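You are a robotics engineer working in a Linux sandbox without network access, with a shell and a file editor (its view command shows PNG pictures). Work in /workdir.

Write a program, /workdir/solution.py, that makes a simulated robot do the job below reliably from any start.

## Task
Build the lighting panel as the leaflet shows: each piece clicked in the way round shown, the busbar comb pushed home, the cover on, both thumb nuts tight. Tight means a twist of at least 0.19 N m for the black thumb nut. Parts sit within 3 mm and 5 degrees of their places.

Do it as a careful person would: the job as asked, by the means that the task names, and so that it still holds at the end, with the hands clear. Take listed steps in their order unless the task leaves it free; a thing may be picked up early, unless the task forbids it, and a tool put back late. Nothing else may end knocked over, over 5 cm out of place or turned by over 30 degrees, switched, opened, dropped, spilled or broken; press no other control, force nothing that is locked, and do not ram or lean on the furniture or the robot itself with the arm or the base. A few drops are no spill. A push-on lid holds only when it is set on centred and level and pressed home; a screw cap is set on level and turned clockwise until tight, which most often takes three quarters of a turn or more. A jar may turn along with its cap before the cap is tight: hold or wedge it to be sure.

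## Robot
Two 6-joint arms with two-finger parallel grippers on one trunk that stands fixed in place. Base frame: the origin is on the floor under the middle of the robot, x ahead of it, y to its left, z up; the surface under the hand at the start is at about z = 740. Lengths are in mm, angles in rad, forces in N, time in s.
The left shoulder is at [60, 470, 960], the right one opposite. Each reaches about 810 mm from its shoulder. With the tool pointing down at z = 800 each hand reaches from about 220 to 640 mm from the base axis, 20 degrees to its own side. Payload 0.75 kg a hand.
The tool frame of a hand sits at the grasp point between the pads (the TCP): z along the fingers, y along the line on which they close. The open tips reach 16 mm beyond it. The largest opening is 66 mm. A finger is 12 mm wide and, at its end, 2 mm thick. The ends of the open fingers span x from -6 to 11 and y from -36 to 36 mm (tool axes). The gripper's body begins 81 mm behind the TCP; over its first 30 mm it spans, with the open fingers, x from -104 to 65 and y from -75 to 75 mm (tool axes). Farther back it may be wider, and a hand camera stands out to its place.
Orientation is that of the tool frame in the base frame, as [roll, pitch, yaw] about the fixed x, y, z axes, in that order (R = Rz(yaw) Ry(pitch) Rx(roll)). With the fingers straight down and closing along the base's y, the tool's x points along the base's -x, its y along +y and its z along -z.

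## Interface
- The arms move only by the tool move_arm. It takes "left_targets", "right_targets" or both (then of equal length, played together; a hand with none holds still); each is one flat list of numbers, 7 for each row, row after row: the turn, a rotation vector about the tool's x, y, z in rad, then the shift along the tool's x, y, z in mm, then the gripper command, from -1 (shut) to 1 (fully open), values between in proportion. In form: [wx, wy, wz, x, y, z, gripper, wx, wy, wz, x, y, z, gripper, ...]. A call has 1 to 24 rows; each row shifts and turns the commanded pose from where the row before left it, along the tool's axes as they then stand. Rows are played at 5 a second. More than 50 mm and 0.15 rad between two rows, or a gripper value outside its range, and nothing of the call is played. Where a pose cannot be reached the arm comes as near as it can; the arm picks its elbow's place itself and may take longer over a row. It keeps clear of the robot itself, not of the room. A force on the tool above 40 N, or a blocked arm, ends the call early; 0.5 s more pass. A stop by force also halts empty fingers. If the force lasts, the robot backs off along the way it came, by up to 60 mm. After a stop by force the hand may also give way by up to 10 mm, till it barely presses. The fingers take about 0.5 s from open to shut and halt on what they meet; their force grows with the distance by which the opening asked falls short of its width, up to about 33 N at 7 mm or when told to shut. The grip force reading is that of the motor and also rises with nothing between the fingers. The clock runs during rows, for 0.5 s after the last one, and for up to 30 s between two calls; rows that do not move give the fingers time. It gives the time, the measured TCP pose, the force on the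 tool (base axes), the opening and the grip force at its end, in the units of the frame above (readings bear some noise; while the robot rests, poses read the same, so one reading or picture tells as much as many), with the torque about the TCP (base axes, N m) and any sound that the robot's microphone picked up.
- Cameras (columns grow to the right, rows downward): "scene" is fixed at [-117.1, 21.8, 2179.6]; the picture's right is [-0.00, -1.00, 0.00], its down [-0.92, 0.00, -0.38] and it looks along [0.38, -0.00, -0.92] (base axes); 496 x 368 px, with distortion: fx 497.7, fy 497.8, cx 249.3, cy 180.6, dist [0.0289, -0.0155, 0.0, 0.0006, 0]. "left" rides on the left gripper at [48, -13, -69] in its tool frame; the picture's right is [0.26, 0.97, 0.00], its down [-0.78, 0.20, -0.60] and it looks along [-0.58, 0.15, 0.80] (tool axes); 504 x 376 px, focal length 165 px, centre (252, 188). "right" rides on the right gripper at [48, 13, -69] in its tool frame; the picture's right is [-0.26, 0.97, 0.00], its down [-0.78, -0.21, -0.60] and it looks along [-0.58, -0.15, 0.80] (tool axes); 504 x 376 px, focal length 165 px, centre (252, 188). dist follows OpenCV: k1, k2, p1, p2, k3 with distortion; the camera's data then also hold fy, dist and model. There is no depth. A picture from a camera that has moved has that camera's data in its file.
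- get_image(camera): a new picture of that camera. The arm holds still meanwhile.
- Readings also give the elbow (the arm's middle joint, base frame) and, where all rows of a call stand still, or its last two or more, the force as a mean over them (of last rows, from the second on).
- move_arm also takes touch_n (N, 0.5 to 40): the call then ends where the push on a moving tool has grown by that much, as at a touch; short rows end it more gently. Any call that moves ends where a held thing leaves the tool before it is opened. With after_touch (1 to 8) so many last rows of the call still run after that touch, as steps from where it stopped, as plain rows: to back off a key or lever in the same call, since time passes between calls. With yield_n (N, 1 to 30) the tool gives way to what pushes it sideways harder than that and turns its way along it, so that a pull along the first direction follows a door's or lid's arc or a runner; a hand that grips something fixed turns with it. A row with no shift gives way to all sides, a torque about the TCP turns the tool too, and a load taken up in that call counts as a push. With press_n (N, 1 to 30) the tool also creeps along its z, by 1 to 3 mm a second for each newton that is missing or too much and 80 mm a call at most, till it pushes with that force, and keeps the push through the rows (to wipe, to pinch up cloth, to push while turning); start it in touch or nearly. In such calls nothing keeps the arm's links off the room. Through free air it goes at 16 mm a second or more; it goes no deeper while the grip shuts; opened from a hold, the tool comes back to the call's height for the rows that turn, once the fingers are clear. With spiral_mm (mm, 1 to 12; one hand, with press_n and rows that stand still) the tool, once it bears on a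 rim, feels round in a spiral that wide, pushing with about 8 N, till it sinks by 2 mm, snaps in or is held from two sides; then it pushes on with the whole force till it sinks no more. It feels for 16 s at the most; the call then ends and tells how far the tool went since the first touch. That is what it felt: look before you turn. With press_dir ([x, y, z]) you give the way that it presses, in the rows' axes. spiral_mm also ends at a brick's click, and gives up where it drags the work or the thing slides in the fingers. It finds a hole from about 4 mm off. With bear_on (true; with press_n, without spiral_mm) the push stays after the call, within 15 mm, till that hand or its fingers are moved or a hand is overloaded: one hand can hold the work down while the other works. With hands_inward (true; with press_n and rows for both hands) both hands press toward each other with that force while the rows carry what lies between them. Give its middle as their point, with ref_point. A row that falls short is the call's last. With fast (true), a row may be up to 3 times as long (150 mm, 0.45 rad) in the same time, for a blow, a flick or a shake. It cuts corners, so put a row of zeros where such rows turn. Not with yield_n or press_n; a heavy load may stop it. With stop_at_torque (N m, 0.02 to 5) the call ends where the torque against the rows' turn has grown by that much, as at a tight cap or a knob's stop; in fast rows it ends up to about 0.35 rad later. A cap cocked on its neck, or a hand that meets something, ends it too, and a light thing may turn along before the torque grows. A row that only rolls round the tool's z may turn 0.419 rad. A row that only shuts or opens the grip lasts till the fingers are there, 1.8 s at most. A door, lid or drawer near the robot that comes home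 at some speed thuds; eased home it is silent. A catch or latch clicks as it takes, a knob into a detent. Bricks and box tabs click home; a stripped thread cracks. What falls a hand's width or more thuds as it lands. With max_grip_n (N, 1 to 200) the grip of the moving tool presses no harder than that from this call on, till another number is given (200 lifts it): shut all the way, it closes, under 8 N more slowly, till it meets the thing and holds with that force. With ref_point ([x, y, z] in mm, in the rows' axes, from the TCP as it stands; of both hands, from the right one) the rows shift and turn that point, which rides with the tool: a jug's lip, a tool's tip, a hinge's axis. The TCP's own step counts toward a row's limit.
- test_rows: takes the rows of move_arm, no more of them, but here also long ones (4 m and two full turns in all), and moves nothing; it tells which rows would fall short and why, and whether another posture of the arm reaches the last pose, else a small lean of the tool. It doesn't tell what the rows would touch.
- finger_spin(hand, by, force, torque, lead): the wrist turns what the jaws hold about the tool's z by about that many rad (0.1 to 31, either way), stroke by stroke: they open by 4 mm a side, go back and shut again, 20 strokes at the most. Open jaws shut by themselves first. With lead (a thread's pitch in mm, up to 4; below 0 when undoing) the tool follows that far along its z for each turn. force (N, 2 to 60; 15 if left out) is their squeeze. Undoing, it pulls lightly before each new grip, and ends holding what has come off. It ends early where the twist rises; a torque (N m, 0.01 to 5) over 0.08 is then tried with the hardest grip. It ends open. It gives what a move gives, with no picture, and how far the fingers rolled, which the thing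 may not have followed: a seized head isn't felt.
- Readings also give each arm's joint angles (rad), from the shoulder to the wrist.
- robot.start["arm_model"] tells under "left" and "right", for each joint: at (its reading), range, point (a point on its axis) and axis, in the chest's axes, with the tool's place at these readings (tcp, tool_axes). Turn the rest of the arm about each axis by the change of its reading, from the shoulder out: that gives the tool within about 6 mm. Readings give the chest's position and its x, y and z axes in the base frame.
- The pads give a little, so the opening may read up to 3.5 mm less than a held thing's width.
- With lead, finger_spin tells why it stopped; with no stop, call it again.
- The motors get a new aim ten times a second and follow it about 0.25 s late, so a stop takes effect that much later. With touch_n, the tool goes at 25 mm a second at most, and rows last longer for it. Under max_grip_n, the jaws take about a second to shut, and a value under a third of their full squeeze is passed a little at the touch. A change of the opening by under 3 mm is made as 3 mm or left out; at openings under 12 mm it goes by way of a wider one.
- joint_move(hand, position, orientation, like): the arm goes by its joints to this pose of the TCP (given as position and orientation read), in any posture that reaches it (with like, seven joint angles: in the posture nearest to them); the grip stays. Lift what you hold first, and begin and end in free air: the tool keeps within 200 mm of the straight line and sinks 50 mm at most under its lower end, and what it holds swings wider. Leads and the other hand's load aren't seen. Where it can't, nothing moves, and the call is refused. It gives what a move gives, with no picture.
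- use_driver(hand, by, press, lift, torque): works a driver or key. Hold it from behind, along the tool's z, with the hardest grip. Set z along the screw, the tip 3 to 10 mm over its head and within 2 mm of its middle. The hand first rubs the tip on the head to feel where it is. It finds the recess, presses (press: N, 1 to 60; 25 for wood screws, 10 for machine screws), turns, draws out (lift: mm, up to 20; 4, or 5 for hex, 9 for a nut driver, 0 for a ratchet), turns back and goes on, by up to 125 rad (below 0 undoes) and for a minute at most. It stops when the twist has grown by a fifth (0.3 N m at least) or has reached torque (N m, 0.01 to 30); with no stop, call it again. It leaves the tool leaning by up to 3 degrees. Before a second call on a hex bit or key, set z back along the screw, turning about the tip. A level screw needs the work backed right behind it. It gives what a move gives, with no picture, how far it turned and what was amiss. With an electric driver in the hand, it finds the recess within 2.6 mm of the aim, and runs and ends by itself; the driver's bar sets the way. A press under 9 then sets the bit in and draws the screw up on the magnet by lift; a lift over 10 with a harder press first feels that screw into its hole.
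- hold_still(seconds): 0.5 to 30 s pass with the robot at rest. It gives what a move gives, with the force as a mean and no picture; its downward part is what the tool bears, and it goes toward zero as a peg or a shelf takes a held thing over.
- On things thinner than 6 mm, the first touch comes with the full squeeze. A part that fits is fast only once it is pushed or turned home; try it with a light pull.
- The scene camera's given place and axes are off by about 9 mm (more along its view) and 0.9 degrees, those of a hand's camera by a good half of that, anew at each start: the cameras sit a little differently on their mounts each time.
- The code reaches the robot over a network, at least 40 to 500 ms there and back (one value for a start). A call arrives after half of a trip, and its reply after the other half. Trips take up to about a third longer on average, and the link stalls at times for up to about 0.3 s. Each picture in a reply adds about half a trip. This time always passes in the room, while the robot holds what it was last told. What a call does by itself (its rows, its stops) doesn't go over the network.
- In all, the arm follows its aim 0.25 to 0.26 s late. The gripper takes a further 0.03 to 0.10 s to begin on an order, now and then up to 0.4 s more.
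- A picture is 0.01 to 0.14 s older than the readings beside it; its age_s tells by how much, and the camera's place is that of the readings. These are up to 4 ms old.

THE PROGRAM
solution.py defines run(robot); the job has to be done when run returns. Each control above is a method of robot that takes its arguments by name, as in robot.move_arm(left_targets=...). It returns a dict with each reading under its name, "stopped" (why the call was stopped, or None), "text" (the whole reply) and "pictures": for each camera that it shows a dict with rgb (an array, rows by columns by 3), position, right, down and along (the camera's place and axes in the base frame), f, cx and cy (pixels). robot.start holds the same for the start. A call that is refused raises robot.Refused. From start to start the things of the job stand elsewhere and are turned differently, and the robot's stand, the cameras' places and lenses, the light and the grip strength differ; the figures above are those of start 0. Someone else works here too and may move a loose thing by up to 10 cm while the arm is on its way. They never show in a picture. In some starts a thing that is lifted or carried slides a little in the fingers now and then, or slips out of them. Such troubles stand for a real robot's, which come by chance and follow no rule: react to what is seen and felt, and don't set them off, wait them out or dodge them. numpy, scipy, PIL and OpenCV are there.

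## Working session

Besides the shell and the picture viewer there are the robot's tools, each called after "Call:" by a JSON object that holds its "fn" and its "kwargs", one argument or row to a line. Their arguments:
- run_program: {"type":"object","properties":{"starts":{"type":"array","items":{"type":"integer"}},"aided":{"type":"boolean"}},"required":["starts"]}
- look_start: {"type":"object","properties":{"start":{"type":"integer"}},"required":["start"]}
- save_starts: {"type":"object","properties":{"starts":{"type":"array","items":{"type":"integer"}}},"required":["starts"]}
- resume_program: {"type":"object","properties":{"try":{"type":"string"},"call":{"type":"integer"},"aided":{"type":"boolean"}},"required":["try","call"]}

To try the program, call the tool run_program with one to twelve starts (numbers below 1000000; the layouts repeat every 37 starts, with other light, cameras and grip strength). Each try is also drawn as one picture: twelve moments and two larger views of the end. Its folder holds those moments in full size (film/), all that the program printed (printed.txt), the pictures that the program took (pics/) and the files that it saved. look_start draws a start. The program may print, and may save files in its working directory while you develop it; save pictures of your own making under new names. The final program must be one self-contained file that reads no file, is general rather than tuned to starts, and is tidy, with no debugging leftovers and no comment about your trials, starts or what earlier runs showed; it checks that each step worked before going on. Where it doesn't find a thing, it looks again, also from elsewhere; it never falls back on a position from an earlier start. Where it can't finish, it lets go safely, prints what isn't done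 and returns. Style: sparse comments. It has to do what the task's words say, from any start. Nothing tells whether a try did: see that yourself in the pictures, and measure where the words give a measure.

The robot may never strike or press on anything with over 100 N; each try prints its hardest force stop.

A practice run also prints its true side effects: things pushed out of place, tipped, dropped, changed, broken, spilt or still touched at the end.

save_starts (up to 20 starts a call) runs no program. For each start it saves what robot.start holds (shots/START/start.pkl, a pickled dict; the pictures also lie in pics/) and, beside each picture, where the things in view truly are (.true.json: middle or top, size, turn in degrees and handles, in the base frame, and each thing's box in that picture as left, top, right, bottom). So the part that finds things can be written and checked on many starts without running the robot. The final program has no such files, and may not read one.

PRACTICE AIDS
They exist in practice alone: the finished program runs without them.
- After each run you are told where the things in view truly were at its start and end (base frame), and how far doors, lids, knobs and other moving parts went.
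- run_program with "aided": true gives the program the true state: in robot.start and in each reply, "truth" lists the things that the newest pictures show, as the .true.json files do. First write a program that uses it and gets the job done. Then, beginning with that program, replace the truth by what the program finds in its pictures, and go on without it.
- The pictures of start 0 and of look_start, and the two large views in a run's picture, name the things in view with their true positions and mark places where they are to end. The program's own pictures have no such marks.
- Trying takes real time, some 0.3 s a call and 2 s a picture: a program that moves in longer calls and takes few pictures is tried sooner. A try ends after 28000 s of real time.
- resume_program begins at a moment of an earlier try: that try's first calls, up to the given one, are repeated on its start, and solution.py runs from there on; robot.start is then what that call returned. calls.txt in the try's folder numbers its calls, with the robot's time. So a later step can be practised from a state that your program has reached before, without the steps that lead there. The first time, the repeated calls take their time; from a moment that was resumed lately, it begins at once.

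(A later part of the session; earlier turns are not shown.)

```bash
cd /workdir && cat src/10_geom.py src/20_shape.py src/30_parts.py
```

```text
"""Builds the lighting panel: two bars, ten rail pieces, the comb, the cover and two thumb nuts."""
import contextlib
import copy
import itertools

import cv2
import numpy as np
from scipy.spatial.transform import Rotation

DEG = np.pi / 180
TABLE = 740.0
HANDS = ('left', 'right')
X, Y, Z = np.eye(3)


# ---------------------------------------------------------------- poses

def rot(v):
    a = float(np.sqrt(v[0] * v[0] + v[1] * v[1] + v[2] * v[2]))
    if a < 1e-12:
        return np.eye(3)
    k = np.array([[0, -v[2], v[1]], [v[2], 0, -v[0]], [-v[1], v[0], 0]]) / a
    return np.eye(3) + np.sin(a) * k + (1 - np.cos(a)) * k @ k


def rotvec(R):
    return Rotation.from_matrix(R[:3, :3]).as_rotvec()


def frame(R=None, p=(0, 0, 0)):
    M = np.eye(4)
    if R is not None:
        M[:3, :3] = R
    M[:3, 3] = p
    return M


def inv(M):
    return frame(M[:3, :3].T, -M[:3, :3].T @ M[:3, 3])


def apply(M, pts):
    return np.asarray(pts, float) @ M[:3, :3].T + M[:3, 3]


def spanned(M, pts):
    """Points that ride with each of a stack of poses."""
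    return pts @ np.swapaxes(M[..., :3, :3], -1, -2) + M[..., None, :3, 3]


def shifted(M, d):
    return frame(M[:3, :3], M[:3, 3] + d)


def back(M, distance):
    return shifted(M, -distance * M[:3, 2])


def twisted(M, t, about):
    """M turned by t[3:] about a point and shifted by t[:3], both in the outer axes."""
    R = rot(t[3:])
    return frame(R @ M[:3, :3], about + R @ (M[:3, 3] - about) + t[:3])


def gap(A, B, point=(0, 0, 0)):
    """The twist, about a point that rides with A, which takes A to B."""
    return np.r_[apply(B, point) - apply(A, point), rotvec(B[:3, :3] @ A[:3, :3].T)]


def carry(src, dst):
    """Matrix that restates a twist about src as a twist about dst."""
    r = np.asarray(dst) - src
    A = np.eye(6)
    A[:3, 3:] = [[0, r[2], -r[1]], [-r[2], 0, r[0]], [r[1], -r[0], 0]]
    return A


def norm(v):
    return float(np.linalg.norm(v))


def unit(v):
    return np.asarray(v, float) / max(norm(v), 1e-9)


def spread(mm, deg):
    """Covariance of a twist from its deviations in mm and degrees."""
    return np.diag(np.r_[np.ones(3) * mm, np.ones(3) * deg * DEG] ** 2)


# ---------------------------------------------------------------- shapes

CORNERS = np.array(list(itertools.product((0, 1), repeat=3)))
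BOX_EDGES = np.array([(a, b) for a in range(8) for b in range(a) if bin(a ^ b).count('1') == 1])
RING = np.c_[np.cos(np.arange(17) * np.pi / 8), np.sin(np.arange(17) * np.pi / 8), np.zeros(17)]


class Shape:
    """Boxes (x0, x1, y0, y1, z0, z1, colour) and upright cylinders (x, y, radius, z0, z1, colour)."""

    def __init__(self, boxes, cylinders=()):
        self.boxes, self.cylinders = list(boxes), list(cylinders)
        rows = self.boxes + [(x - r, x + r, y - r, y + r, a, b, c) for x, y, r, a, b, c in cylinders]
        span = np.sort(np.array([r[:6] for r in rows], float).reshape(-1, 3, 2), axis=2)
        self.lo, self.hi = span[..., 0], span[..., 1]
        self.colour = np.array([r[6] for r in rows], float)
        self.round = np.arange(len(rows)) >= len(boxes)
        self.bounds = np.array([self.lo.min(0), self.hi.max(0)])
        self.centre, self.corners = self.bounds.mean(0), self.bounds[0] + CORNERS * (self.bounds[1] - self.bounds[0])
        self.radius = norm(self.bounds[1] - self.centre)
        lines = []
        for lo, hi, is_round in zip(self.lo, self.hi, self.round):
            flat = hi[2] - lo[2] < 0.5
            if is_round:
                for z in (hi[2],) if flat else (lo[2], hi[2]):
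                    ring = RING * (hi[0] - lo[0]) * 0.506 + np.r_[(lo + hi)[:2] / 2, z]
                    lines += list(zip(ring[:-1], ring[1:]))
            else:
                lines += [e for e in (lo + CORNERS * (hi - lo))[BOX_EDGES] if not flat or e[:, 2].min() == hi[2]]
        self.lines = np.array(lines)

    def plus(self, other, at):
        """This shape with another one added at a place."""
        x, y, z = at
        return Shape(self.boxes + [(*np.add(b[:6], (x, x, y, y, z, z)), b[6]) for b in other.boxes],
                     self.cylinders + [(*np.add(c[:5], (x, y, 0, z, z)), c[5]) for c in other.cylinders])

    def segments(self, eye):
        """Its edges, with the outlines that the cylinders show to this eye."""
        lines = [self.lines]
        for lo, hi in zip(self.lo[self.round], self.hi[self.round]):
            mid, r = (lo + hi)[:2] / 2, (hi[0] - lo[0]) / 2
            d = eye[:2] - mid
            turn = np.arccos(min(1.0, r / max(norm(d), 1e-6)))
            for a in np.arctan2(d[1], d[0]) + np.array([turn, -turn]):
                p = mid + r * np.array([np.cos(a), np.sin(a)])
                lines.append([[np.r_[p, lo[2]], np.r_[p, hi[2]]]])
        return np.concatenate(lines)

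    def hit(self, eye, rays):
        """Depth, colour and normal where the rays first meet it."""
        rays = np.where(np.abs(rays) < 1e-7, 1e-7, rays).astype(np.float32)
        near, far = [], []
        for k in range(3):
            a = np.outer(1 / rays[:, k], (self.lo[:, k] - eye[k]).astype(np.float32))
            b = np.outer(1 / rays[:, k], (self.hi[:, k] - eye[k]).astype(np.float32))
            near.append(np.minimum(a, b))
            far.append(np.maximum(a, b))
        if self.round.any():
            c = (self.lo + self.hi)[self.round, :2] / 2 - eye[:2]
            r = (self.hi - self.lo)[self.round, 0] / 2
            a = (rays[:, :2] ** 2).sum(1)[:, None]
            b = rays[:, :2] @ c.T
            disc = b * b - a * ((c * c).sum(1) - r * r)
            root = np.sqrt(np.maximum(disc, 0))
            near[0][:, self.round] = near[1][:, self.round] = np.where(disc > 0, (b - root) / a, np.inf)
            far[0][:, self.round] = far[1][:, self.round] = (b + root) / a
        t = np.maximum(np.maximum(near[0], near[1]), near[2])
        t[(t > np.minimum(np.minimum(far[0], far[1]), far[2])) | (t < 0)] = np.inf
        i, k = np.arange(len(rays)), t.argmin(1)
        axis = np.argmax([n[i, k] for n in near], axis=0)
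        return t[i, k], self.colour[k], -np.eye(3)[axis] * np.sign(rays)

    def distance(self, pts):
        """Distance from the points to it; negative inside."""
        d = np.abs(pts[:, None] - (self.lo + self.hi) / 2) - (self.hi - self.lo) / 2
        if self.round.any():
            r = (self.hi - self.lo)[self.round, 0] / 2
            d[:, self.round, 0] = np.hypot(d[:, self.round, 0] + r, d[:, self.round, 1] + r) - r
            d[:, self.round, 1] = -1e3
        return (np.sqrt((np.maximum(d, 0) ** 2).sum(2)) + np.minimum(d.max(2), 0)).min(1)


def skin(shape, pitch):
    """Points over a shape's surface."""
    pts = []
    for lo, hi, is_round in zip(shape.lo, shape.hi, shape.round):
        u = np.array(list(itertools.product(*[np.linspace(0, 1, 2 + int(d / pitch) + is_round) for d in hi - lo])))
        u = u[((u == 0) | (u == 1)).any(1)] - 0.5
        if is_round:
            u[:, :2] /= np.maximum(2 * np.linalg.norm(u[:, :2], axis=1), 1)[:, None]
        if hi[2] - lo[2] > 0.5:
            pts.append(lo + (u + 0.5) * (hi - lo))
    return np.concatenate(pts)


WOOD = np.array([200.0, 168, 122])


def cast(things, eye, rays):
    """Depth, expected colour and index of what the rays meet among (shape, pose) pairs; -1 is the bench."""
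    depth = np.where(rays[:, 2] < -1e-6, (TABLE - eye[2]) / np.minimum(rays[:, 2], -1e-6), 1e6)
    colour = np.tile(WOOD, (len(rays), 1))
    owner = np.full(len(rays), -1)
    length = np.linalg.norm(rays, axis=1)
    for k, (shape, pose) in enumerate(things):
        c = apply(pose, shape.centre) - eye
        near = np.flatnonzero(c @ c - np.maximum(rays @ c / length, 0) ** 2 < shape.radius ** 2)
        if not len(near):
            continue
        t, col, normal = shape.hit((eye - pose[:3, 3]) @ pose[:3, :3], rays[near] @ pose[:3, :3])
        up = (normal @ pose[2, :3])[:, None]
        col = col * (np.array([0.6, 0.565, 0.52]) + np.where(up > 0, up * [0.4, 0.435, 0.48], up * 0.2))
        first = t < depth[near]
        near = near[first]
        depth[near], colour[near], owner[near] = t[first], col[first], k
    return depth, colour, owner


# ---------------------------------------------------------------- the kit
# Frame of each part as it is fitted: x along the rail, y away from the robot, z up from its foot.

WHITE, SLATE, STEEL, BLACK, GREY = (232, 220, 196), (100, 98, 95), (220, 210, 192), (62, 59, 53), (122, 118, 109)
RED, YELLOW, GREEN, BLUE = (197, 60, 48), (239, 182, 45), (68, 146, 72), (66, 100, 172)
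BRASS, CREAM, COPPER = (185, 140, 50), (222, 196, 146), (185, 100, 48)
BOTH = (-1, 1)
HALF_TURN = frame(rot(Z * np.pi))


def walls(x0, x1, y0, y1, t, z0, z1, colour):
    return [(x0, x1, y0, y0 + t, z0, z1, colour), (x0, x1, y1 - t, y1, z0, z1, colour),
            (x0, x0 + t, y0 + t, y1 - t, z0, z1, colour), (x1 - t, x1, y0 + t, y1 - t, z0, z1, colour)]


def base_shape():
    shelf = (116, 113, 108)
    boxes = [(-141, 141, -96, 96, 0, 3, SLATE), *walls(-143, 143, -98, 98, 3, 0, 22, SLATE),
             *walls(-107.4, -8.6, 57.3, 82.7, 4.3, 3, 7.7, BLUE), *walls(8.6, 107.4, 57.3, 82.7, 4.3, 3, 7.7, GREEN),
             (-108.2, 108.2, 42.5, 56, 3, 3.2, WHITE), (-60.2, 60.2, -81.2, -42.9, 3, 14, shelf),
             (-108.2, 120.3, -12.5, 12.5, 3, 4, STEEL), (-116.7, -108.2, -25.6, 25.6, 3, 39, SLATE)]
    for s in BOTH:
        boxes += [(s * 54.3, s * 60.2, -69.3, -43, 14, 19, shelf), (-108.2, 120.3, s * 12.5, s * 17.5, 9.5, 10.5, STEEL),
                  (-108.2, 120.3, s * 12.5, s * 13.5, 3, 9.5, STEEL)]
    rounds = [c for s in BOTH for c in ((s * 128.6, 0, 7.2, 3, 51, SLATE), (s * 128.6, 0, 2.4, 51, 68.5, STEEL))]
    return Shape(boxes, rounds + [(s * 123.8, t * 78.9, 2.5, 4, 4.4, (170, 170, 170)) for s in BOTH for t in BOTH])


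def saddle(w, y, z, colour):
    """A body with a slot for the rail."""
    return [(-w, w, -y, y, 5.4, z, colour)] + [(-w, w, s * 17.9, s * y, 0, 5.4, colour) for s in BOTH]


def module(w, lever=None, colour=None, boxes=(), rounds=(), y=41):
    boxes = saddle(w, y, 44, WHITE) + [(-w, w, -22.5, 22.5, 44, 68, WHITE), *boxes]
    if lever:
        boxes += [(*lever, -17.6, -7.6, 68, 76.6, colour), (0.5 - w, w - 0.5, 13.6, 21, 68, 68.2, colour)]
    if y > 40:
        rounds = [(x, s * 32, 3.8, 44, 44.2, (85, 80, 72)) for x in ((-9, 9) if w > 10 else (0,)) for s in BOTH] + list(rounds)
    return Shape(boxes, rounds)


def cover_shape():
    boxes = walls(-143, 143, -98, 98, 3, 0, 29, WHITE) + [(-49, 49, -63.6, -48.4, 32, 51.6, GREY)]
    for s in BOTH:
        boxes += [(-143, 143, s * 23.3, s * 98, 29, 32, WHITE), (s * 108.6, s * 143, -23.3, 23.3, 29, 32, WHITE)]
    return Shape(boxes, [(s * 128.6, 0, 3.6, 32, 32.1, (50, 40, 30)) for s in BOTH])


BASE = base_shape()
FLAT, ON_SIDE, ON_END = [np.eye(3)], [rot(Y * s * np.pi / 2) for s in BOTH], [rot(X * s * np.pi / 2) for s in BOTH]


class Kind:
    """A sort of part. Each of its faces is (middle, closing axis, half sizes of the face pair's box, penalty)."""

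    def __init__(self, name, shape, faces, rests, turns=1, rise=20, lean=50, clarity=0.48):
        self.name, self.shape, self.faces, self.rests, self.clarity = name, shape, faces, rests, clarity
        self.rise, self.lean = rise, lean * DEG
        self.skin = skin(shape, max(12, shape.radius / 7))
        self.turns = [frame(rot(Z * 2 * np.pi * k / turns)) for k in range(turns)]

    def resting(self, R, xy, level=TABLE):
        low = ((self.shape.lo[:, None] + CORNERS * (self.shape.hi - self.shape.lo)[:, None]) @ R[2]).min()
        return frame(R, np.r_[xy[:2] - (R @ self.shape.centre)[:2], level - low])


def rail_kind(name, w, y=41, turns=1, **looks):
    faces = [((0, 0, 56), 1, (w, 22.5, 12), 0.0), ((0, 0, 30), 0, (w, y, 28), 0.5)]
    faces += [((0, s * (y + 22.5) / 2, 22), 2, (w, (y - 22.5) / 2, 22), 1.5) for s in BOTH]
    return Kind(name, module(w, y=y, **looks), faces, FLAT + ON_SIDE, turns, clarity=0.38 if w < 10 and y > 40 else 0.48)


def breaker(name, colour):
    return rail_kind(name, 8.9, lever=(-6.4, 6.4), colour=colour, boxes=[(-6.9, 6.9, -16, 0.5, 68, 68.2, BLACK)])


def bar(name, colour):
    shape = Shape([(-45, 45, -8, 8, 0, 18, colour), (-42, 42, -4, 4, 18, 26, BRASS)],
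                  [(x, 0, 3, 26, 26.2, (85, 80, 72)) for x in range(-35, 36, 10)])
    faces = [((x, 0, 11.5), 1, (20, 8, 6.8), abs(x) / 40) for x in (-22, 0, 22)]
    faces += [((x, 0, 13), 2, (15, 8, 13), 0.2) for x in (-24, 24)]
    return Kind(name, shape, faces, FLAT + ON_END, 2, clarity=0.4)


MAIN = rail_kind('red main switch', 17.9, lever=(-15.6, 15.6), colour=RED)
TRIP = rail_kind('black earth leakage trip', 17.9, lever=(-15.5, 1.6), colour=BLACK, rounds=[(10, -11.4, 3.5, 68, 71, YELLOW)])
TIMER = rail_kind('grey time switch', 17.9, boxes=[(-17.4, 17.4, 13.6, 21, 68, 68.2, (165, 160, 150))],
                  rounds=[(0, -9, 11.5, 68, 72.5, (150, 142, 128)), (0, -9, 9.3, 72.5, 72.8, WHITE)])
BLANK = rail_kind('white blanking piece', 8.9, y=32, turns=2)
GREEN_BREAKER, YELLOW_BREAKER = breaker('green breaker', GREEN), breaker('yellow breaker', YELLOW)
BLUE_BREAKER = breaker('blue breaker', BLUE)
NEUTRAL, EARTH = bar('blue neutral bar', BLUE), bar('green earth bar', GREEN)
STOP = Kind('black end stop', Shape(saddle(4.8, 25.7, 35.7, BLACK)),
            [((0, 0, 25.7), 1, (5, 25.7, 10), 0.0), ((0, 0, 22), 0, (4.8, 26, 14), 0.5), ((0, 0, 20.5), 2, (5, 12, 15.1), 1.0)],
            FLAT + ON_SIDE, 2)
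COMB = Kind('busbar comb', Shape([(-53.5, 53.5, -13, 0.6, 0, 16.5, CREAM)]
                                 + [(x - 2.4, x + 2.4, 0.6, 12.2, 8, 10.8, COPPER) for x in range(-45, 46, 18)]),
            [((x, -6.2, 12.5), 1, (9, 6.8, 4), abs(x) / 30) for x in (-36, 0, 36)], FLAT, clarity=0.38)
COVER = Kind('white panel cover', cover_shape(), [((0, -56, 42), 1, (20, 8, 10), 0.0)], FLAT, rise=50)
NUT = Kind('black thumb nut', Shape([], [(0, 0, 12.3, 6.4, 17, BLACK), (0, 0, 7.3, 0, 6.4, BLACK), (0, 0, 3, 17, 17.1, (9, 9, 8))]),
           [((0, 0, 10), 1, (12, 12.8, 7), 0.0)], FLAT, 24, lean=11, clarity=0.45)

RAIL = [(MAIN, -90), (TRIP, -54), (GREEN_BREAKER, -27), (GREEN_BREAKER, -9), (YELLOW_BREAKER, 9), (BLUE_BREAKER, 27),
        (BLUE_BREAKER, 45), (TIMER, 72), (BLANK, 99), (STOP, 113)]
STEPS = [(NEUTRAL, (-58, 70, 3)), (EARTH, (58, 70, 3)), *[(kind, (x, 0, 5.1)) for kind, x in RAIL],
         (COMB, (0, -41.6, 14)), (COVER, (0, 0, 22)), (NUT, (-128.6, 0, 54)), (NUT, (128.6, 0, 54))]
```

```bash
cd /workdir && cat src/40_view.py src/45_hand.py
```

```text
# ---------------------------------------------------------------- pictures

TINT = np.array([[1 / 3, 1 / 3, 1 / 3], [0.6, 0, -0.6], [-0.45, 0.9, -0.45]], np.float32)
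HUE = np.array([[1 / 3, 1 / 3, 1 / 3], [1, 0, -1], [-0.6, 1, -0.4]], np.float32)


def hues(rgb):
    """Brightness, warmth and greenness on a log scale."""
    return np.log(np.maximum(rgb, 0) + 12) @ HUE.T


class View:
    """A picture without distortion, the pose of its camera and the pixels that the robot hides."""

    def __init__(self, picture, pose, hand=None, angles=None):
        self.pose, self.hand, self.angles, self.f = pose, hand, angles, float(picture['f'])
        self.centre = np.array([picture['cx'] - 0.5, picture['cy'] - 0.5])
        rgb = np.asarray(picture['rgb'])
        if picture.get('dist') is not None:
            K = np.array([[self.f, 0, self.centre[0]], [0, picture.get('fy', self.f), self.centre[1]], [0, 0, 1]])
            K2 = K.copy()
            K2[1, 1] = self.f
            maps = cv2.initUndistortRectifyMap(K, np.array(picture['dist'], float), None, K2, rgb.shape[1::-1], cv2.CV_32FC1)
            rgb = cv2.remap(rgb, *maps, cv2.INTER_CUBIC, borderMode=cv2.BORDER_REPLICATE)
        self.raw = rgb.astype(np.float32)
        self.size = np.array(rgb.shape[1::-1])
        self.hidden = np.zeros(rgb.shape[:2], np.uint8)
        self.balance(np.ones(3))

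    def balance(self, gain):
        self.rgb = self.raw * np.float32(gain)
        self.tint = cv2.GaussianBlur(self.rgb @ TINT.T, (0, 0), 0.6)
        self.hue = hues(cv2.GaussianBlur(self.rgb, (0, 0), 0.5))

    def project(self, pts):
        q = (pts - self.pose[:3, 3]) @ self.pose[:3, :3]
        return q[..., :2] / np.maximum(q[..., 2:], 1.0) * self.f + self.centre, q[..., 2]

    def grain(self, pts):
        """Roughly the size of a pixel at these points, counted coarser for a slanting view."""
        d = pts - self.pose[:3, 3]
        depth = d @ self.pose[:3, 2]
        return np.where(depth > 0, depth / self.f * np.sqrt(np.linalg.norm(d, axis=-1) / np.maximum(-d[..., 2], 20)), np.inf)

    def rays(self, px):
        return np.c_[(px - self.centre) / self.f, np.ones(len(px))] @ self.pose[:3, :3].T

    def on_plane(self, px, z):
        r = self.rays(np.atleast_2d(px))
        return self.pose[:3, 3] + r * ((z - self.pose[2, 3]) / np.minimum(r[:, 2:], -1e-3))

    def free(self, px, margin=2):
        inside = ((px >= margin) & (px < self.size - 1 - margin)).all(-1)
        i = np.rint(np.clip(px, 0, self.size - 1)).astype(int)
        return inside & (self.hidden[i[..., 1], i[..., 0]] == 0)

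    def sample(self, px, image=None):
        px = np.asarray(px, np.float32)
        flat = px.reshape(-1, 2)
        grid = np.resize(flat, (-(-len(flat) // 512) or 1, 512, 2))
        out = cv2.remap(self.rgb if image is None else image, grid, None, cv2.INTER_LINEAR, borderMode=cv2.BORDER_REPLICATE)
        return out.reshape(-1, *out.shape[2:])[:len(flat)].reshape(*px.shape[:-1], *out.shape[2:])


class Edges:
    """Points along the edges that one thing should show in a view, with the step in colour across each."""

    def __init__(self, view, shape, pose, others=(), step=2.5):
        eye, R = view.pose[:3, 3], view.pose[:3, :3]
        lines = apply(pose, shape.segments(apply(inv(pose), eye)))
        a, b = (lines[:, 0] - eye) @ R, (lines[:, 1] - eye) @ R
        lo, hi = np.zeros(len(a)), np.ones(len(a))
        w, h = view.size / 2 / view.f + 0.02
        for plane in ([1, 0, w], [-1, 0, w], [0, 1, h], [0, -1, h]):
            da, db = a @ plane, b @ plane
            cut = da / np.where(da == db, 1e-9, da - db)
            lo = np.where(da < 0, np.where(db < 0, 2, np.maximum(lo, cut)), lo)
            hi = np.where(db < 0, np.minimum(hi, cut), hi)
        k = np.flatnonzero(hi > lo)
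        za, zb = (np.maximum(a[k, 2] + s[k] * (b - a)[k, 2], 1) for s in (lo, hi))
        pa, pb = ((a[k] + s[k, None] * (b - a)[k])[:, :2] / z[:, None] * view.f for s, z in ((lo, za), (hi, zb)))
        length = np.linalg.norm(pb - pa, axis=1)
        count = np.where(length > 0.5, np.maximum(np.rint(length / step), 1), 0).astype(int)
        j = np.repeat(np.arange(len(k)), count)
        s = (np.arange(len(j)) - np.repeat(np.cumsum(count) - count, count) + 0.5) / count[j]
        px = pa[j] + s[:, None] * (pb - pa)[j] + view.centre
        keep = view.free(px)
        j, s, px = j[keep], s[keep], px[keep]
        line = k[j]
        along = lo[line] + (hi - lo)[line] * s * za[j] / (s * za[j] + (1 - s) * zb[j])
        pts = lines[line, 0] + along[:, None] * (lines[line, 1] - lines[line, 0])
        normal = (pb - pa)[j] @ [[0, 1], [-1, 0]] / length[j, None]
        z = (pts - eye) @ R[:, 2]
        things = [(shape, pose), *others]
        seen = np.flatnonzero(cast(things, eye, view.rays(px))[0] > z - 0.4)
        sides = cast(things, eye, view.rays(np.r_[px[seen] + 1.1 * normal[seen], px[seen] - 1.1 * normal[seen]]))
        plus, minus = sides[1].reshape(2, -1, 3)
        jump = (plus - minus) @ TINT.T
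        strong = np.linalg.norm(jump, axis=1) > 14
        i = seen[strong]
        self.view, self.pts, self.px, self.normal = view, pts[i], px[i], normal[i]
        self.even = 1 / np.sqrt(1 + np.bincount(line[i], minlength=1)[line[i]] / 8)
        self.contrast = np.linalg.norm(jump[strong], axis=1)
        self.jump = jump[strong] / self.contrast[:, None]
        self.weight = np.minimum(length[j] / count[j] / 2.5, step / 2.5)[i] * np.minimum(self.contrast / 45, 1)
        self.weight *= np.where(self.pts[:, 2] < TABLE + 1.0, 0.5, 1)
        self.centre = apply(pose, shape.centre)
        m = np.c_[self.normal * view.f, -((self.px - view.centre) * self.normal).sum(1)] / z[i, None] @ R.T
        self.J = np.c_[m, np.cross(self.pts - self.centre, m)]

    def rate(self, d):
        """From slopes of the tint across the edges: their size the expected way, and their likeness (0 to 1)."""
        g = np.einsum('n...c,nc->n...', d, self.jump)
        side = np.sqrt(np.maximum((d * d).sum(-1) - g * g, 0))
        s = np.maximum(g - 0.5 * side - 1.5, 0)
        return g, s / (s + (3 + 0.1 * self.contrast).reshape(-1, *[1] * (g.ndim - 1)))

    def scan(self, reach):
        """Finds the likely edges within reach (pixels) of each point."""
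        offsets = np.arange(-reach - 2, reach + 3.0)
        px = self.px[:, None] + offsets[:, None] * self.normal[:, None]
        t = self.view.sample(px, self.view.tint)
        g, like = self.rate(t[:, 2:] - t[:, :-2])
        mid = g[:, 1:-1]
        peak = (mid >= g[:, :-2]) & (mid > g[:, 2:]) & self.view.free(px[:, 2:-2], 1)
        self.like = like[:, 1:-1] * peak
        best = np.argsort(-self.like, axis=1)[:, :4]
        sub = 0.5 * (g[:, :-2] - g[:, 2:]) / np.minimum(g[:, :-2] - 2 * mid + g[:, 2:], -1e-6)
        self.found = np.take_along_axis(offsets[2:-2] + np.clip(sub, -0.5, 0.5), best, 1)
        self.sure = np.take_along_axis(self.like, best, 1)

    def match(self, twist, scale):
        """Residual and weight of the best candidate of each point after this twist."""
        r = self.found - (self.J @ twist)[:, None]
        w = self.sure * np.exp(-0.5 * (r / scale) ** 2)
        i, k = np.arange(len(r)), w.argmax(1)
        return r[i, k], w[i, k] * self.weight

    def settle(self, twist, prior, bias, scales):
        """Robust least squares from a first twist; prior is an information matrix about -bias."""
        for scale in scales:
            r, w = self.match(twist, scale)
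            w = w * self.even
            H = self.J.T @ (self.J * (w / (2 * scale * scale))[:, None])
            twist = twist + np.linalg.solve(H + prior, self.J.T @ (w * r) / (2 * scale * scale) - prior @ (twist + bias))
        return twist, H


class Fit:
    """The pose that best lays a shape's edges on a picture, from a guess with covariance cov about its centre."""

    def __init__(self, view, shape, pose, cov, others=()):
        cov = cov + spread(0.02, 0.02)
        prior, root = np.linalg.inv(cov), np.linalg.cholesky(cov)
        self.pose, self.twist, self.info, self.share, self.support = pose, np.zeros(6), np.zeros((6, 6)), 0.0, 0.0
        rng = np.random.default_rng(0)
        for stage in range(4):
            e = self.edges = Edges(view, shape, self.pose, others)
            if e.weight.sum() < 3:
                self.share = self.support = 0.0
                return
            sigma = float(np.percentile(np.linalg.norm(e.J @ root, axis=1), 80)) * (1, 0.35, 0, 0)[stage]
            reach = int(np.clip(3 * sigma + 2, 3, 30))
            e.scan(reach)
            starts = [np.zeros(6)]
            if sigma > 1:
                tries = rng.normal(size=(3000, 6)) @ root.T * (1.15, 0.4)[stage]
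                blur = cv2.GaussianBlur(e.like.astype(np.float32), (2 * reach + 1, 1), max(0.8, sigma / 4), borderType=0)
                i = np.arange(0, len(e.J), 1 + len(e.J) // 400)
                at = np.clip(np.rint(e.J[i] @ tries.T).astype(int) + reach, 0, 2 * reach)
                starts += list(tries[np.argsort(-((e.weight * e.even)[i] @ blur[i[:, None], at]))[:12]])
            scales = np.r_[np.geomspace(max(1.2, sigma / 3), 0.8, 5), 0.7, 0.7]
            results = []
            for t in starts:
                t, H = e.settle(t, prior, self.twist, scales)
                results.append((e.match(t, 0.9)[1] @ e.even - 0.2 * (t + self.twist) @ prior @ (t + self.twist), t, H))
            _, t, self.info = max(results, key=lambda r: r[0])
            self.pose = twisted(self.pose, t, e.centre)
            self.twist = gap(pose, self.pose, shape.centre)
            self.support = float(e.match(t, 0.9)[1].sum())
            self.share = self.support / e.weight.sum()
            if sigma <= 1 and np.abs(e.J @ t).max() < 0.8:
                break
        self.strain = float(self.twist @ prior @ self.twist)


def sweep(view, shape, poses, radius, others=(), keep=3):
    """Slides each pose over the bench within radius; gives the best (score, pose) pairs."""
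    results = []
    slopes = None
    for pose in poses:
        e = Edges(view, shape, pose, others, step=3.0)
        if e.weight.sum() < 3:
            continue
        i = np.arange(0, len(e.px), 1 + len(e.px) // 120)
        move = [view.project(e.pts[i] + d)[0] - e.px[i] for d in (X, Y)]
        scale = float(np.sqrt(np.median((move[0] ** 2 + move[1] ** 2).sum(1)) / 2))
        if slopes is None:
            blur = float(np.clip(0.035 * shape.radius * scale, 0.6, 2.5))
            smooth = cv2.GaussianBlur(view.tint, (0, 0), blur)
            slopes = [cv2.Sobel(smooth, -1, a, 1 - a, ksize=1) * (0.6 + 0.5 * blur) * (view.hidden == 0)[..., None] for a in (1, 0)]
        pitch = max(1.4 * blur / scale, radius / 12)
        grid = np.mgrid[-radius:radius + 1e-6:pitch, -radius:radius + 1e-6:pitch].reshape(2, -1).T
        grid = grid[np.linalg.norm(grid, axis=1) <= radius * 1.1]
        px = e.px[i, None] + move[0][:, None] * grid[:, :1] + move[1][:, None] * grid[:, 1:]
        d = sum(view.sample(px, slopes[a]) * e.normal[i, a, None, None] for a in (0, 1))
        e.jump, e.contrast = e.jump[i], e.contrast[i]
        score = e.weight[i] @ (e.rate(d)[1] * view.free(px)) / (e.weight[i].sum() + 2)
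        results.append((float(score.max()), shifted(pose, np.r_[grid[score.argmax()], 0])))
    return sorted(results, key=lambda r: -r[0])[:keep]


# ---------------------------------------------------------------- the hand and its camera
# Finger points are in tool axes, with y counted outward from the jaw.

BLADE = np.array([(8.6, 2.4, 15.4), (7, 0, 15.4), (-0.9, 0, 15.4), (-0.9, 2.4, 15.4), (-26, 7, -54), (21, 31, -52),
                  (-24, 31, -52), (17, 6, -57)])
HEEL = np.array([(x, y, z) for x, z in ((19, -39), (25, -47), (25, -58), (22, -75), (-22, -75), (-22, -60)) for y in (7, 30)])
OUTLINE = np.array([[(15.9, 17.42, -20), (8.57, 2.37, 15.36)], [(-0.85, -0.07, 15.3), (-22.93, 6.08, -45)],
                    [(7.02, 0, 15.36), (-0.85, -0.07, 15.3)]])


def on_finger(pts, width, side):
    return (pts + Y * width / 2) * [1, side, 1]


def finger_points():
    z = np.array([15.4, 12, 8, 4, 0, -5, -10, -16, -23, -30, -38, -46, -55, -65, -75])
    x0, x1, y0, y1 = (np.interp(-z, [-15.4, 20, 45, 60, 81], v) for v in
                      ([-1.5, -14.5, -23, -26, -22], [8.6, 16, 23, 25, 22], [0, 3.5, 6, 7, 7], [2.6, 17.4, 28, 31, 30]))
    return np.concatenate([np.c_[x0 + a * (x1 - x0), y0 + b * (y1 - y0), z] for a in (0, 0.5, 1) for b in (0, 1)])


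FINGER = finger_points()
PALM = Shape([(-25, 20, -75, 75, -100, -81, BLACK), (-104, -58, -23, 23, -136, -97, BLACK), (-60, -15, -23, 23, -145, -100, BLACK),
              (18, 66, -26, 26, -98, -72, BLACK), (-32, 32, -32, 32, -220, -115, BLACK)])
PALM_POINTS = skin(PALM, 16)
TIP = np.array([3.0, 0, 15.4])
BERTH = np.r_[np.tile(np.interp(-FINGER[:, 2], [-15.4, 10, 60], [0, 1.5, 4]), 2), np.full(len(PALM_POINTS), 7.0)]


def hand_points(width):
    return np.vstack([on_finger(FINGER, width, -1), on_finger(FINGER, width, 1), PALM_POINTS])


def hide_fingers(view, mount, width):
    for side, hull in itertools.product(BOTH, (BLADE, HEEL)):
        q = apply(inv(mount), on_finger(hull, width, side))
        px = q[:, :2] / np.maximum(q[:, 2:], 2) * view.f + view.centre
        cv2.fillConvexPoly(view.hidden, cv2.convexHull(np.rint(px).astype(np.int32)), 1)
    view.hidden = cv2.dilate(view.hidden, np.ones((5, 5), np.uint8))


def find_mount(shots, nominal):
    """The camera's pose in the tool frame, from the fingers' outlines in (picture, opening) pairs."""
    views = [(View(picture, nominal), width) for picture, width in shots]
    for view, _ in views:
        view.grey = cv2.GaussianBlur(view.raw.mean(2), (0, 0), 0.6)

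    def drawn(view, width, side, x):
        view.pose = twisted(nominal, x, nominal[:3, 3])
        a, b = np.swapaxes(view.project(on_finger(OUTLINE, width, side))[0], 0, 1)
        way = (b - a) / np.linalg.norm(b - a, axis=1)[:, None]
        normal = way @ [[0, 1], [-1, 0]]
        inside = view.project(on_finger(np.array([3.0, 8, -15]), width, side))[0]
        return a, b, normal * -np.sign(((inside - a) * normal).sum(1))[:, None]

    def measure(x, reach):
        found, offsets = [], np.arange(-reach - 3, reach + 2.1, 0.5)
        for (view, width), side in itertools.product(views, BOTH):
            for k, (a, b, normal) in enumerate(zip(*drawn(view, width, side, x))):
                length = norm(b - a)
                s = np.arange(max(3, length - 90) if k == 0 else 3, length - 2.5, 1.5 if k == 2 else 5)
                if len(s) and (k == 0 or width / 2 - side * view.pose[1, 3] > 9):
                    px = a + s[:, None] * (b - a) / length
                    grey = view.sample(px[:, None] + offsets[:, None] * normal, view.grey)
                    slope = (grey[:, 6:] - grey[:, 2:-4]) * (grey[:, :-6] < 75)
                    i, j = np.arange(len(s)), np.clip(slope.argmax(1), 1, slope.shape[1] - 2)
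                    bend = np.minimum(slope[i, j - 1] - 2 * slope[i, j] + slope[i, j + 1], -1e-3)
                    at = offsets[j + 4] + np.clip(0.25 * (slope[i, j - 1] - slope[i, j + 1]) / bend, -0.5, 0.5)
                    found.append((view, width, side, k, (px + at[:, None] * normal)[(slope[i, j] > 25) & view.free(px, 3)]))
        return found

    def misses(x, found):
        lines = [drawn(view, width, side, x) for view, width, side, _, _ in found]
        return np.concatenate([(px - a[k]) @ normal[k] for (*_, k, px), (a, _, normal) in zip(found, lines)])

    x, prior = np.zeros(6), np.linalg.inv(spread(4, 0.35))
    for reach, scale in ((30, 14), (22, 9), (12, 5), (8, 3), (5, 2), (3, 1), (3, 0.7)):
        found = measure(x, reach)
        for _ in range(4):
            r = misses(x, found)
            J = np.array([(misses(x + d * 1e-4, found) - r) * 1e4 for d in np.eye(6)]).T
            w = 4 / (1 + (r / scale) ** 2) ** 2
            x = x - np.linalg.solve(J.T @ (J * w[:, None]) + prior, J.T @ (w * r) + prior @ x)
    return twisted(nominal, x, nominal[:3, 3]), int((np.abs(misses(x, found)) < 0.8).sum())


def camera_pose(picture):
    R = np.array([picture['right'], picture['down'], picture['along']], float).T
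    return frame(Rotation.from_matrix(R).as_matrix(), picture['position'])


def usual_mount(side):
    R = np.array([[0.2562 * side, 0.9666, 0], [-0.7757, 0.2056 * side, -0.5966], [-0.5767, 0.1529 * side, 0.8025]]).T
    return frame(Rotation.from_matrix(R).as_matrix(), (47.7, -12.65 * side, -69.3))
```

```bash
cd /workdir && cat src/50_arm.py src/60_sight.py
```

```text
# ---------------------------------------------------------------- arms

UPPER, FORE, WRIST, CRANK = 300.0, 300.0, 199.8, 59.55
LOW = np.array([-2.6, -1.6, 0.24, -2.9, 0.13, -2.9])
HIGH = np.array([2.6, 1.215, 2.9, 2.9, 2.13, 2.9])
STIFFNESS = np.array([73, 260, 225, 54, 65, 22]) * 1000


def about_y(a):
    c, s, o = np.cos(a), np.sin(a), np.zeros_like(a)
    return np.stack([c, o, s, o, o + 1, o, -s, o, c], -1).reshape(*np.shape(a), 3, 3)


def about_z(a):
    c, s, o = np.cos(a), np.sin(a), np.zeros_like(a)
    return np.stack([c, -s, o, s, c, o, o, o, o + 1], -1).reshape(*np.shape(a), 3, 3)


def forward(shoulder, q):
    """Tool poses for rows of joint angles."""
    q = np.moveaxis(np.asarray(q, float), -1, 0)
    upper = about_z(q[0]) @ about_y(q[1])
    fore = upper @ about_y(q[2])
    M = np.zeros((*q.shape[1:], 4, 4))
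    M[..., :3, :3] = fore @ about_z(q[3]) @ about_y(q[4]) @ about_z(q[5])
    M[..., :3, 3] = shoulder + upper @ [CRANK, 0, UPPER] + fore[..., 2] * FORE + M[..., :3, 2] * WRIST
    M[..., 3, 3] = 1
    return M


def inverse(shoulder, M):
    """Joint angles for tool poses, elbow up, and the distance from the shoulder to the wrist."""
    w = M[..., :3, 3] - WRIST * M[..., :3, 2] - shoulder
    span, upper, bend = np.linalg.norm(w, axis=-1), np.hypot(CRANK, UPPER), np.arctan2(CRANK, UPPER)
    waist = np.arctan2(w[..., 1], w[..., 0])
    elbow = np.arccos(np.clip((span ** 2 - upper ** 2 - FORE ** 2) / (2 * upper * FORE), -1, 1))
    lean = np.arctan2(np.hypot(w[..., 0], w[..., 1]), w[..., 2]) - np.arctan2(FORE * np.sin(elbow), upper + FORE * np.cos(elbow))
    R = np.swapaxes(about_z(waist) @ about_y(lean + elbow), -1, -2) @ M[..., :3, :3]
    return np.stack([waist, lean - bend, elbow + bend, np.arctan2(R[..., 1, 2], R[..., 0, 2]),
                     np.arccos(np.clip(R[..., 2, 2], -1, 1)), np.arctan2(R[..., 2, 1], -R[..., 2, 0])], -1), span


def between(A, B, step=8.0, turn=0.05):
    """Poses along the straight way from A to B, without A."""
    t = gap(A, B)
    n = int(max(norm(t[:3]) / step, norm(t[3:]) / turn)) + 1
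    return np.array([twisted(A, t * k / n, A[:3, 3]) for k in range(1, n + 1)])


def off_stand(M):
    """Room between the hand and the plate that the arms stand on."""
    balls = np.array([(0, -35, 0, 15), (0, 35, 0, 15), (0, -55, -70, 27), (0, 55, -70, 27), (42, 0, -85, 33),
                      (-80, 0, -117, 34), (0, 0, -190, 42)])
    return ((spanned(M, balls[:, :3])[..., ::2] - [165, 847]).max(-1) - balls[:, 3]).min(-1)


class Trouble(Exception):
    """A step did not work out."""


class Changed(Trouble):
    """Things are not as the plan took them to be."""


class Arm:
    """One arm. Poses and angles are true ones, that is readings plus offset; read and aim are in the motors' terms."""

    def __init__(self, robot, hand, listen):
        self.robot, self.hand, self.listen = robot, hand, listen
        self.side = 1 if hand == 'left' else -1
        self.shoulder = np.array([60.0, 470.0 * self.side, 960.0])
        self.offset, self.root = np.zeros(6), self.shoulder
        self.note(robot.start)
        self.aim, self.grip, self.adrift = self.commanded(self.read), 1.0, True
        self.learnt, self.known = np.zeros((2, 6)), np.zeros((2, 6), bool)
        self.load = self.hold = self.taken = self.span = None
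        self.home = np.array([-1.6 * self.side, -0.4, 1.8, 0, 1.7, 0])

    def note(self, reply):
        h = self.hand
        if h + '_position' in reply:
            self.told = frame(Rotation.from_euler('xyz', reply[h + '_orientation']).as_matrix(), reply[h + '_position'])
            self.read = inverse(self.shoulder, self.told)[0]
            self.width = reply.get(h + '_width', getattr(self, 'width', 66.0))
            self.force = np.array(reply.get(h + '_ft_force', np.zeros(3)))

    @property
    def q(self):
        return self.read + self.offset

    @property
    def pose(self):
        return self.place(self.q)

    @property
    def away(self):
        return np.abs(self.q - self.home).max() > 0.05

    @property
    def emptied(self):
        return self.load is not None and self.width < 0.6 * self.span - 2

    def place(self, q):
        return forward(self.root, q)

    def solve(self, M):
        return inverse(self.root, M)[0]

    def hide(self, view):
        """Marks the pixels that this arm covers."""
        q, tool = self.q, self.pose
        elbow = self.root + about_z(q[0]) @ about_y(q[1]) @ [CRANK, 0, UPPER]
        joints = [self.root - Z * 130, self.root, elbow, *apply(tool, [Z * -WRIST, Z * -100, Z * 15])]
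        radii = np.array([100, 65, 65, 55, 110, 50])
        s = np.arange(0, 5.01, 0.125)
        balls = np.array([np.interp(s, range(6), c) for c in np.transpose(joints)]).T - view.pose[:3, 3]
        rays = view.rays(np.mgrid[3:view.size[1]:6, 3:view.size[0]:6].reshape(2, -1)[::-1].T)
        along = np.maximum(rays @ balls.T, 0) / np.linalg.norm(rays, axis=1)[:, None]
        covered = ((balls ** 2).sum(1) - along ** 2 < np.interp(s, range(6), radii) ** 2).any(1)
        view.hidden |= cv2.resize(np.uint8(covered).reshape(len(range(3, view.size[1], 6)), -1), view.hidden.shape[::-1])

    def room(self, M):
        """How far the poses lie within the arm's reach and joint ranges, roughly in mm."""
        q, span = inverse(self.root, M)
        q = q - self.offset
        ranges = (np.minimum(q - LOW, HIGH - q) * [100, 300, 300, 100, 100, 100]).min(-1)
        return np.min([ranges, 601 - span, span - 200, off_stand(M)], axis=0)

    def raised(self, q, rise):
        """These joint angles with the wrist lifted, drawn in where the reach ends."""
        if not rise:
            return q
        M = shifted(self.place(q), Z * rise)
        wrist = M[:3, 3] - WRIST * M[:3, 2] - self.root
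        level = min(norm(wrist[:2]), np.sqrt(max(598 ** 2 - wrist[2] ** 2, 0)))
        M[:2, 3] += unit(wrist[:2]) * level - wrist[:2]
        lifted = self.solve(M)
        return np.clip(lifted if np.abs(lifted - q).max() < 1 else np.r_[lifted[:3], q[3:]], LOW + self.offset, HIGH + self.offset)

    def commanded(self, angles):
        return forward(self.shoulder, angles)

    def lead(self, angles, way):
        """By how much the aim must lead joints that travel this way (-1 to 1), for their friction and sag."""
        fore = about_y(angles[1] + angles[2])
        axes = np.array([fore[:, 2], (fore @ about_z(angles[3]))[:, 1]])
        tool = fore @ about_z(angles[3]) @ about_y(angles[4])[:, 2]
        reach = np.sin(angles[1] + 0.2) + fore[0, 2] + 0.5 * tool[0]
        sag = np.r_[0, 0.1 + 0.66 * reach, 0.52, axes @ np.cross(Z, tool) * [0.4, 0.25] - [0, 0.08], 0]
        band = np.array([0.2, 0.2 + 0.28 * reach, 0.34, 0.1, 0.1, 0.24])
        return (band * way - sag) * DEG + self.learnt[0] * (1 - way) / 2 + self.learnt[1] * (1 + way) / 2

    def learn(self, travel):
        """Notes the lag of joints that have just travelled, or that lag more than was thought possible."""
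        lag = inverse(self.shoulder, self.aim)[0] - self.read
        for k, way in enumerate(BOTH):
            news = np.clip(lag - self.lead(self.read, way * np.ones(6)), -0.012, 0.012)
            shown = (travel * way > 0) | (news * way > 0)
            self.learnt[k] += news * shown * np.where(self.known[k], 0.6, 1)
            self.learnt[1 - k] += news * shown * ~self.known.any(0)
            self.known[k] |= shown

    def rows(self, aims):
        rows, A = [], self.aim
        for goal in aims:
            for B in between(A, goal, 48, 0.145):
                step = np.r_[rotvec(A[:3, :3].T @ B[:3, :3]), (B - A)[:3, 3] @ A[:3, :3]]
                rows.append(([*np.where(np.abs(step) < 1e-9, 0, step), self.grip], B))
                A = B
        return rows

    def play(self, aims, rest=3, **options):
        """Plays commanded poses and lets the joints come to rest."""
        rows = self.rows([*aims, *[aims[-1]] * rest])
        for k in range(0, len(rows), 24):
            some, before = rows[k:k + 24], self.aim
            reply = self.robot.move_arm(**{self.hand + '_targets': [float(v) for row, _ in some for v in row]}, **options)
            self.listen(reply)
            self.aim = some[-1][1]
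            why = reply['stopped'] or ('out of reach' if 'out of reach' in reply['text'] else None)
            if why:
                way = np.concatenate([between(A, B, 0.5) for A, B in itertools.pairwise([before] + [B for _, B in some])])
                on_line = way[np.linalg.norm(way[:, :3, 3] - self.told[:3, 3], axis=1).argmin()]
                self.aim, self.adrift = on_line if 'line' in why else self.told, True
                raise Trouble('the %s arm was stopped: %s' % (self.hand, why))
            if self.emptied:
                raise Trouble('the %s slipped out of the fingers' % self.load.kind.name)

    def follow(self, path, pace=1.0, **options):
        """Travels through these joint angles, easing in and out."""
        self.learnt[:], self.known[:] = 0, False
        path = np.vstack([self.q, path]) - self.offset
        path = np.vstack([np.linspace(a, b, 2 + int(np.abs(b - a).max() / 0.02))[:-1] for a, b in itertools.pairwise(path)] + [path[-1]])
        poses = self.commanded(path)
        cost = np.maximum(np.linalg.norm(np.diff(poses[:, :3, 3], axis=0), axis=1) / 36,
                          np.linalg.norm(np.diff(poses[:, :3, :3], axis=0), axis=(1, 2)) / 0.17)
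        along = np.r_[0, np.cumsum(cost + 1e-9)] / pace
        marks = [along[-1]]
        while True:
            step = min(1.0, 0.15 + 0.8 * (along[-1] - marks[-1]), 0.3 + 0.5 * marks[-1])
            if marks[-1] - step < 0.05:
                break
            marks.append(marks[-1] - step)
        stops = np.array([np.interp(marks[::-1], along, joint) for joint in path.T]).T
        way, last, aims = np.zeros(6), self.read, []
        for angles in stops:
            moved = np.abs(angles - last) > 0.1 * DEG
            way, last = np.where(moved, np.sign(angles - last), way), np.where(moved, angles, last)
            aims.append(angles + self.lead(angles, way))
        self.play(self.commanded(aims), **options)
        self.learn(way * (np.abs(path[-1] - path[max(0, len(path) - 8)]) > DEG))

    def nudge(self, goal, point, **options):
        """One plain shift that takes a point of the tool to the goal, allowing for the play of the joints."""
        before, aim = self.read, self.aim
        low, high = self.lead(before, -np.ones(6)), self.lead(before, np.ones(6))
        for _ in range(90):
            angles = inverse(self.shoulder, aim)[0]
            miss = goal - apply(self.place(np.clip(before, angles - high, angles - low) + self.offset), point)
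            if norm(miss) < 0.15:
                break
            aim = shifted(aim, unit(miss) * max(0.2, 0.5 * norm(miss)))
        self.play(between(self.aim, aim, 12), **options)
        self.learn((self.read - before) * (np.abs(self.read - before) > 0.12 * DEG))

    def settle(self, M, point=(0, 0, 0), within=(1.0, 1.0, 1.0), tries=5, **options):
        """Steps until a point that rides with the tool is in place."""
        goal = apply(M, point)
        for _ in range(tries):
            if norm((goal - apply(self.pose, point)) / within) < 1:
                break
            self.nudge(goal, point, **options)

    def bear(self, M, point, forces, **options):
        """Winds the soft joints up so that a point of the tool, held at M, pushes with these forces in turn."""
        q = self.solve(M)
        J = (self.place(q + np.eye(6) * 1e-5) - M) @ np.r_[point, 1] * 1e5
        q = q - self.offset
        torques = np.asarray(forces) @ J[:, :3].T
        way = np.clip(torques / STIFFNESS / (0.1 * DEG), -1, 1)
        self.learnt[:], self.known[:] = 0, False
        self.play(self.commanded([q + self.lead(q, w) + t / STIFFNESS for w, t in zip(way, torques)]), **options)

    def relax(self):
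        """Unwinds the joints where they stand."""
        self.bear(self.pose, TIP, [np.zeros(3)], rest=1)

    def line(self, M, pace=0.5, **options):
        self.follow(self.solve(between(self.pose, M)), pace, **options)

    def push(self, shift, step=10, **options):
        """Shifts the commanded pose as it stands."""
        self.play(between(self.aim, shifted(self.aim, shift), step), **options)

    def jaws(self, width, **options):
        self.grip = float(np.clip(width / 33 - 1, -1, 1))
        self.play([self.aim], **options)

    def roll(self, by, step=0.2):
        """Rolls about the tool's z and gives the torque against it at the end."""
        n = int(abs(by) / step) + 1
        rows = [0, 0, float(by) / n, 0, 0, 0, self.grip] * n + [0, 0, 0, 0, 0, 0, self.grip] * 2
        reply = self.robot.move_arm(**{self.hand + '_targets': rows})
        self.listen(reply)
        self.aim = self.aim @ frame(rot(Z * by))
        if reply['stopped']:
            self.aim, self.adrift = self.told, True
            raise Trouble('the %s arm was stopped: %s' % (self.hand, reply['stopped']))
        return -self.told[:3, 2] @ reply[self.hand + '_torque']

    def anchor(self):
        """Makes the commanded pose a known one again; for free air only."""
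        if self.adrift:
            q = self.read
            M = self.commanded(q + self.lead(q, np.zeros(6)))
            like = np.array([q[0], q[1], 0, q[2], q[3], q[4], q[5]]) * [-self.side, 1, 1, 1, -self.side, 1, -self.side]
            self.listen(self.robot.joint_move(hand=self.hand, position=M[:3, 3].tolist(), like=like.tolist(),
                                              orientation=Rotation.from_matrix(M[:3, :3]).as_euler('xyz').tolist()))
            self.aim, self.adrift = M, False


# ---------------------------------------------------------------- calibration

DOWN = np.diag([-1.0, 1, -1])


def upright(x, y, yaw):
    return frame(rot(Z * yaw), (x, y, TABLE))


def plan_view(view, z=TABLE, cell=3.0):
    """The picture laid flat on the bench: colours, whether each cell is in view, and the cells' places."""
    places = np.moveaxis(np.mgrid[150:950:cell, -850:850:cell], 0, -1)
    px, depth = view.project(np.dstack([places, np.full(places.shape[:2], z)]))
    return view.sample(px), view.free(px) & (depth > 0), places


def white_balance(view):
    """Gains that give the bench its usual colour."""
    rgb, seen, places = plan_view(view, cell=8.0)
    rgb = rgb[seen & (places[..., 0] > 250) & (places[..., 0] < 750) & (np.abs(places[..., 1]) < 600)]
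    if len(rgb) < 50:
        return None
    rgb = rgb[rgb.sum(1) > 0.75 * np.percentile(rgb.sum(1), 75)]
    warmth = np.log((rgb[:, 0] + 1) / (rgb[:, 2] + 1))
    return WOOD / np.median(rgb[warmth > np.percentile(warmth, 70) - 0.15], axis=0)


class Survey:
    """Least squares for the offsets of the joints and shoulders and the base's pose, from sightings of the base."""

    SIGMA = np.r_[np.tile(np.r_[np.array([0.8, 0.4, 0.5, 2.5, 2.5, 3]) * DEG, 4, 4, 2], 2), 200, 200, 0.5]

    def __init__(self, arms, mounts):
        self.arms, self.mounts, self.sightings = arms, mounts, []
        self.start = np.r_[np.zeros(18), 430, 0, -np.pi / 2]
        self.x, self.cov = self.start.copy(), np.diag(self.SIGMA ** 2)

    @property
    def base(self):
        return upright(*self.x[18:])

    def camera(self, hand, angles, x=None):
        x = (self.x if x is None else x)[9 * HANDS.index(hand):]
        return forward(self.arms[hand].shoulder + x[6:9], angles + x[:6]) @ self.mounts[hand]

    def miss(self, hand, angles, seen, x):
        return gap(upright(*x[18:]), self.camera(hand, angles, x) @ seen, BASE.centre)

    def slope(self, *sighting):
        r = self.miss(*sighting, self.x)
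        return r, np.array([(self.miss(*sighting, self.x + d) - r) * 1e5 for d in np.eye(len(self.x)) * 1e-5]).T

    def play(self, view):
        """What the model leaves out, as a covariance of the base's apparent pose."""
        A = carry(view.pose[:3, 3], apply(self.base, BASE.centre))
        return A @ spread(1.0, 0.25) @ A.T

    def doubt(self, view):
        _, J = self.slope(view.hand, view.angles, inv(view.pose) @ self.base)
        return J @ self.cov @ J.T + self.play(view)

    def add(self, view, fit):
        noise = np.linalg.inv(fit.info / 4 + np.linalg.inv(spread(100, 30))) + self.play(view)
        self.sightings.append(((view.hand, view.angles, inv(view.pose) @ fit.pose), np.linalg.inv(noise)))
        for again in range(4):
            H = np.diag(self.SIGMA ** -2)
            g = H @ (self.x - self.start)
            for sighting, W in self.sightings:
                r, J = self.slope(*sighting)
                W = W / (1 + (r @ W @ r / 40 if again > 1 else 0))
                H, g = H + J.T @ W @ J, g + J.T @ W @ r
            self.cov = np.linalg.inv(H)
            self.x = self.x - self.cov @ g
        for k, hand in enumerate(HANDS):
            arm = self.arms[hand]
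            arm.offset, arm.root = self.x[9 * k:9 * k + 6], arm.shoulder + self.x[9 * k + 6:9 * k + 9]


def find_base(view):
    """The dark tray on the bench."""
    rgb, seen, places = plan_view(view, TABLE + 10)
    dark = (rgb[..., 0] < 140) & (rgb[..., 0] < 1.15 * rgb[..., 2] + 5) & seen & (places[..., 0] > 260)
    score = 2.2 * cv2.blur(dark.astype(np.float32), (95, 65)) - cv2.blur(dark.astype(np.float32), (125, 95))
    middle = places.reshape(-1, 2)[(score * (places[..., 0] < 700)).argmax()]
    guesses = sweep(view, BASE, [upright(*middle, a * DEG) for a in range(-130, -49, 4)], 40)
    fits = [Fit(view, BASE, pose, spread((6, 6, 15), (2, 2, 2.5))) for _, pose in guesses]
    return max((f for f in fits if f.share > 0.35 and f.support > 150), key=lambda f: f.support, default=None)


def attitudes(tilts=(0, 15, 30, 45), yaws=12):
    """Tool orientations that point more or less down."""
    leans = [rot(tilt * DEG * np.array([np.cos(a), np.sin(a), 0])) for tilt in tilts for a in np.arange(8 if tilt else 1) * np.pi / 4]
    return np.array([lean @ rot(Z * 2 * np.pi * k / yaws) @ DOWN for lean in leans for k in range(yaws)])


def viewpoints(mount, target, distance, Rs, rise=0.5):
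    """Tool poses from which the camera shows the target clear of the fingers."""
    M = np.tile(np.eye(4), (len(Rs), 1, 1))
    M[:, :3, :3] = Rs
    M[:, :3, 3] = target - Rs @ apply(mount, distance * unit([0, -rise, 1]))
    return M
```

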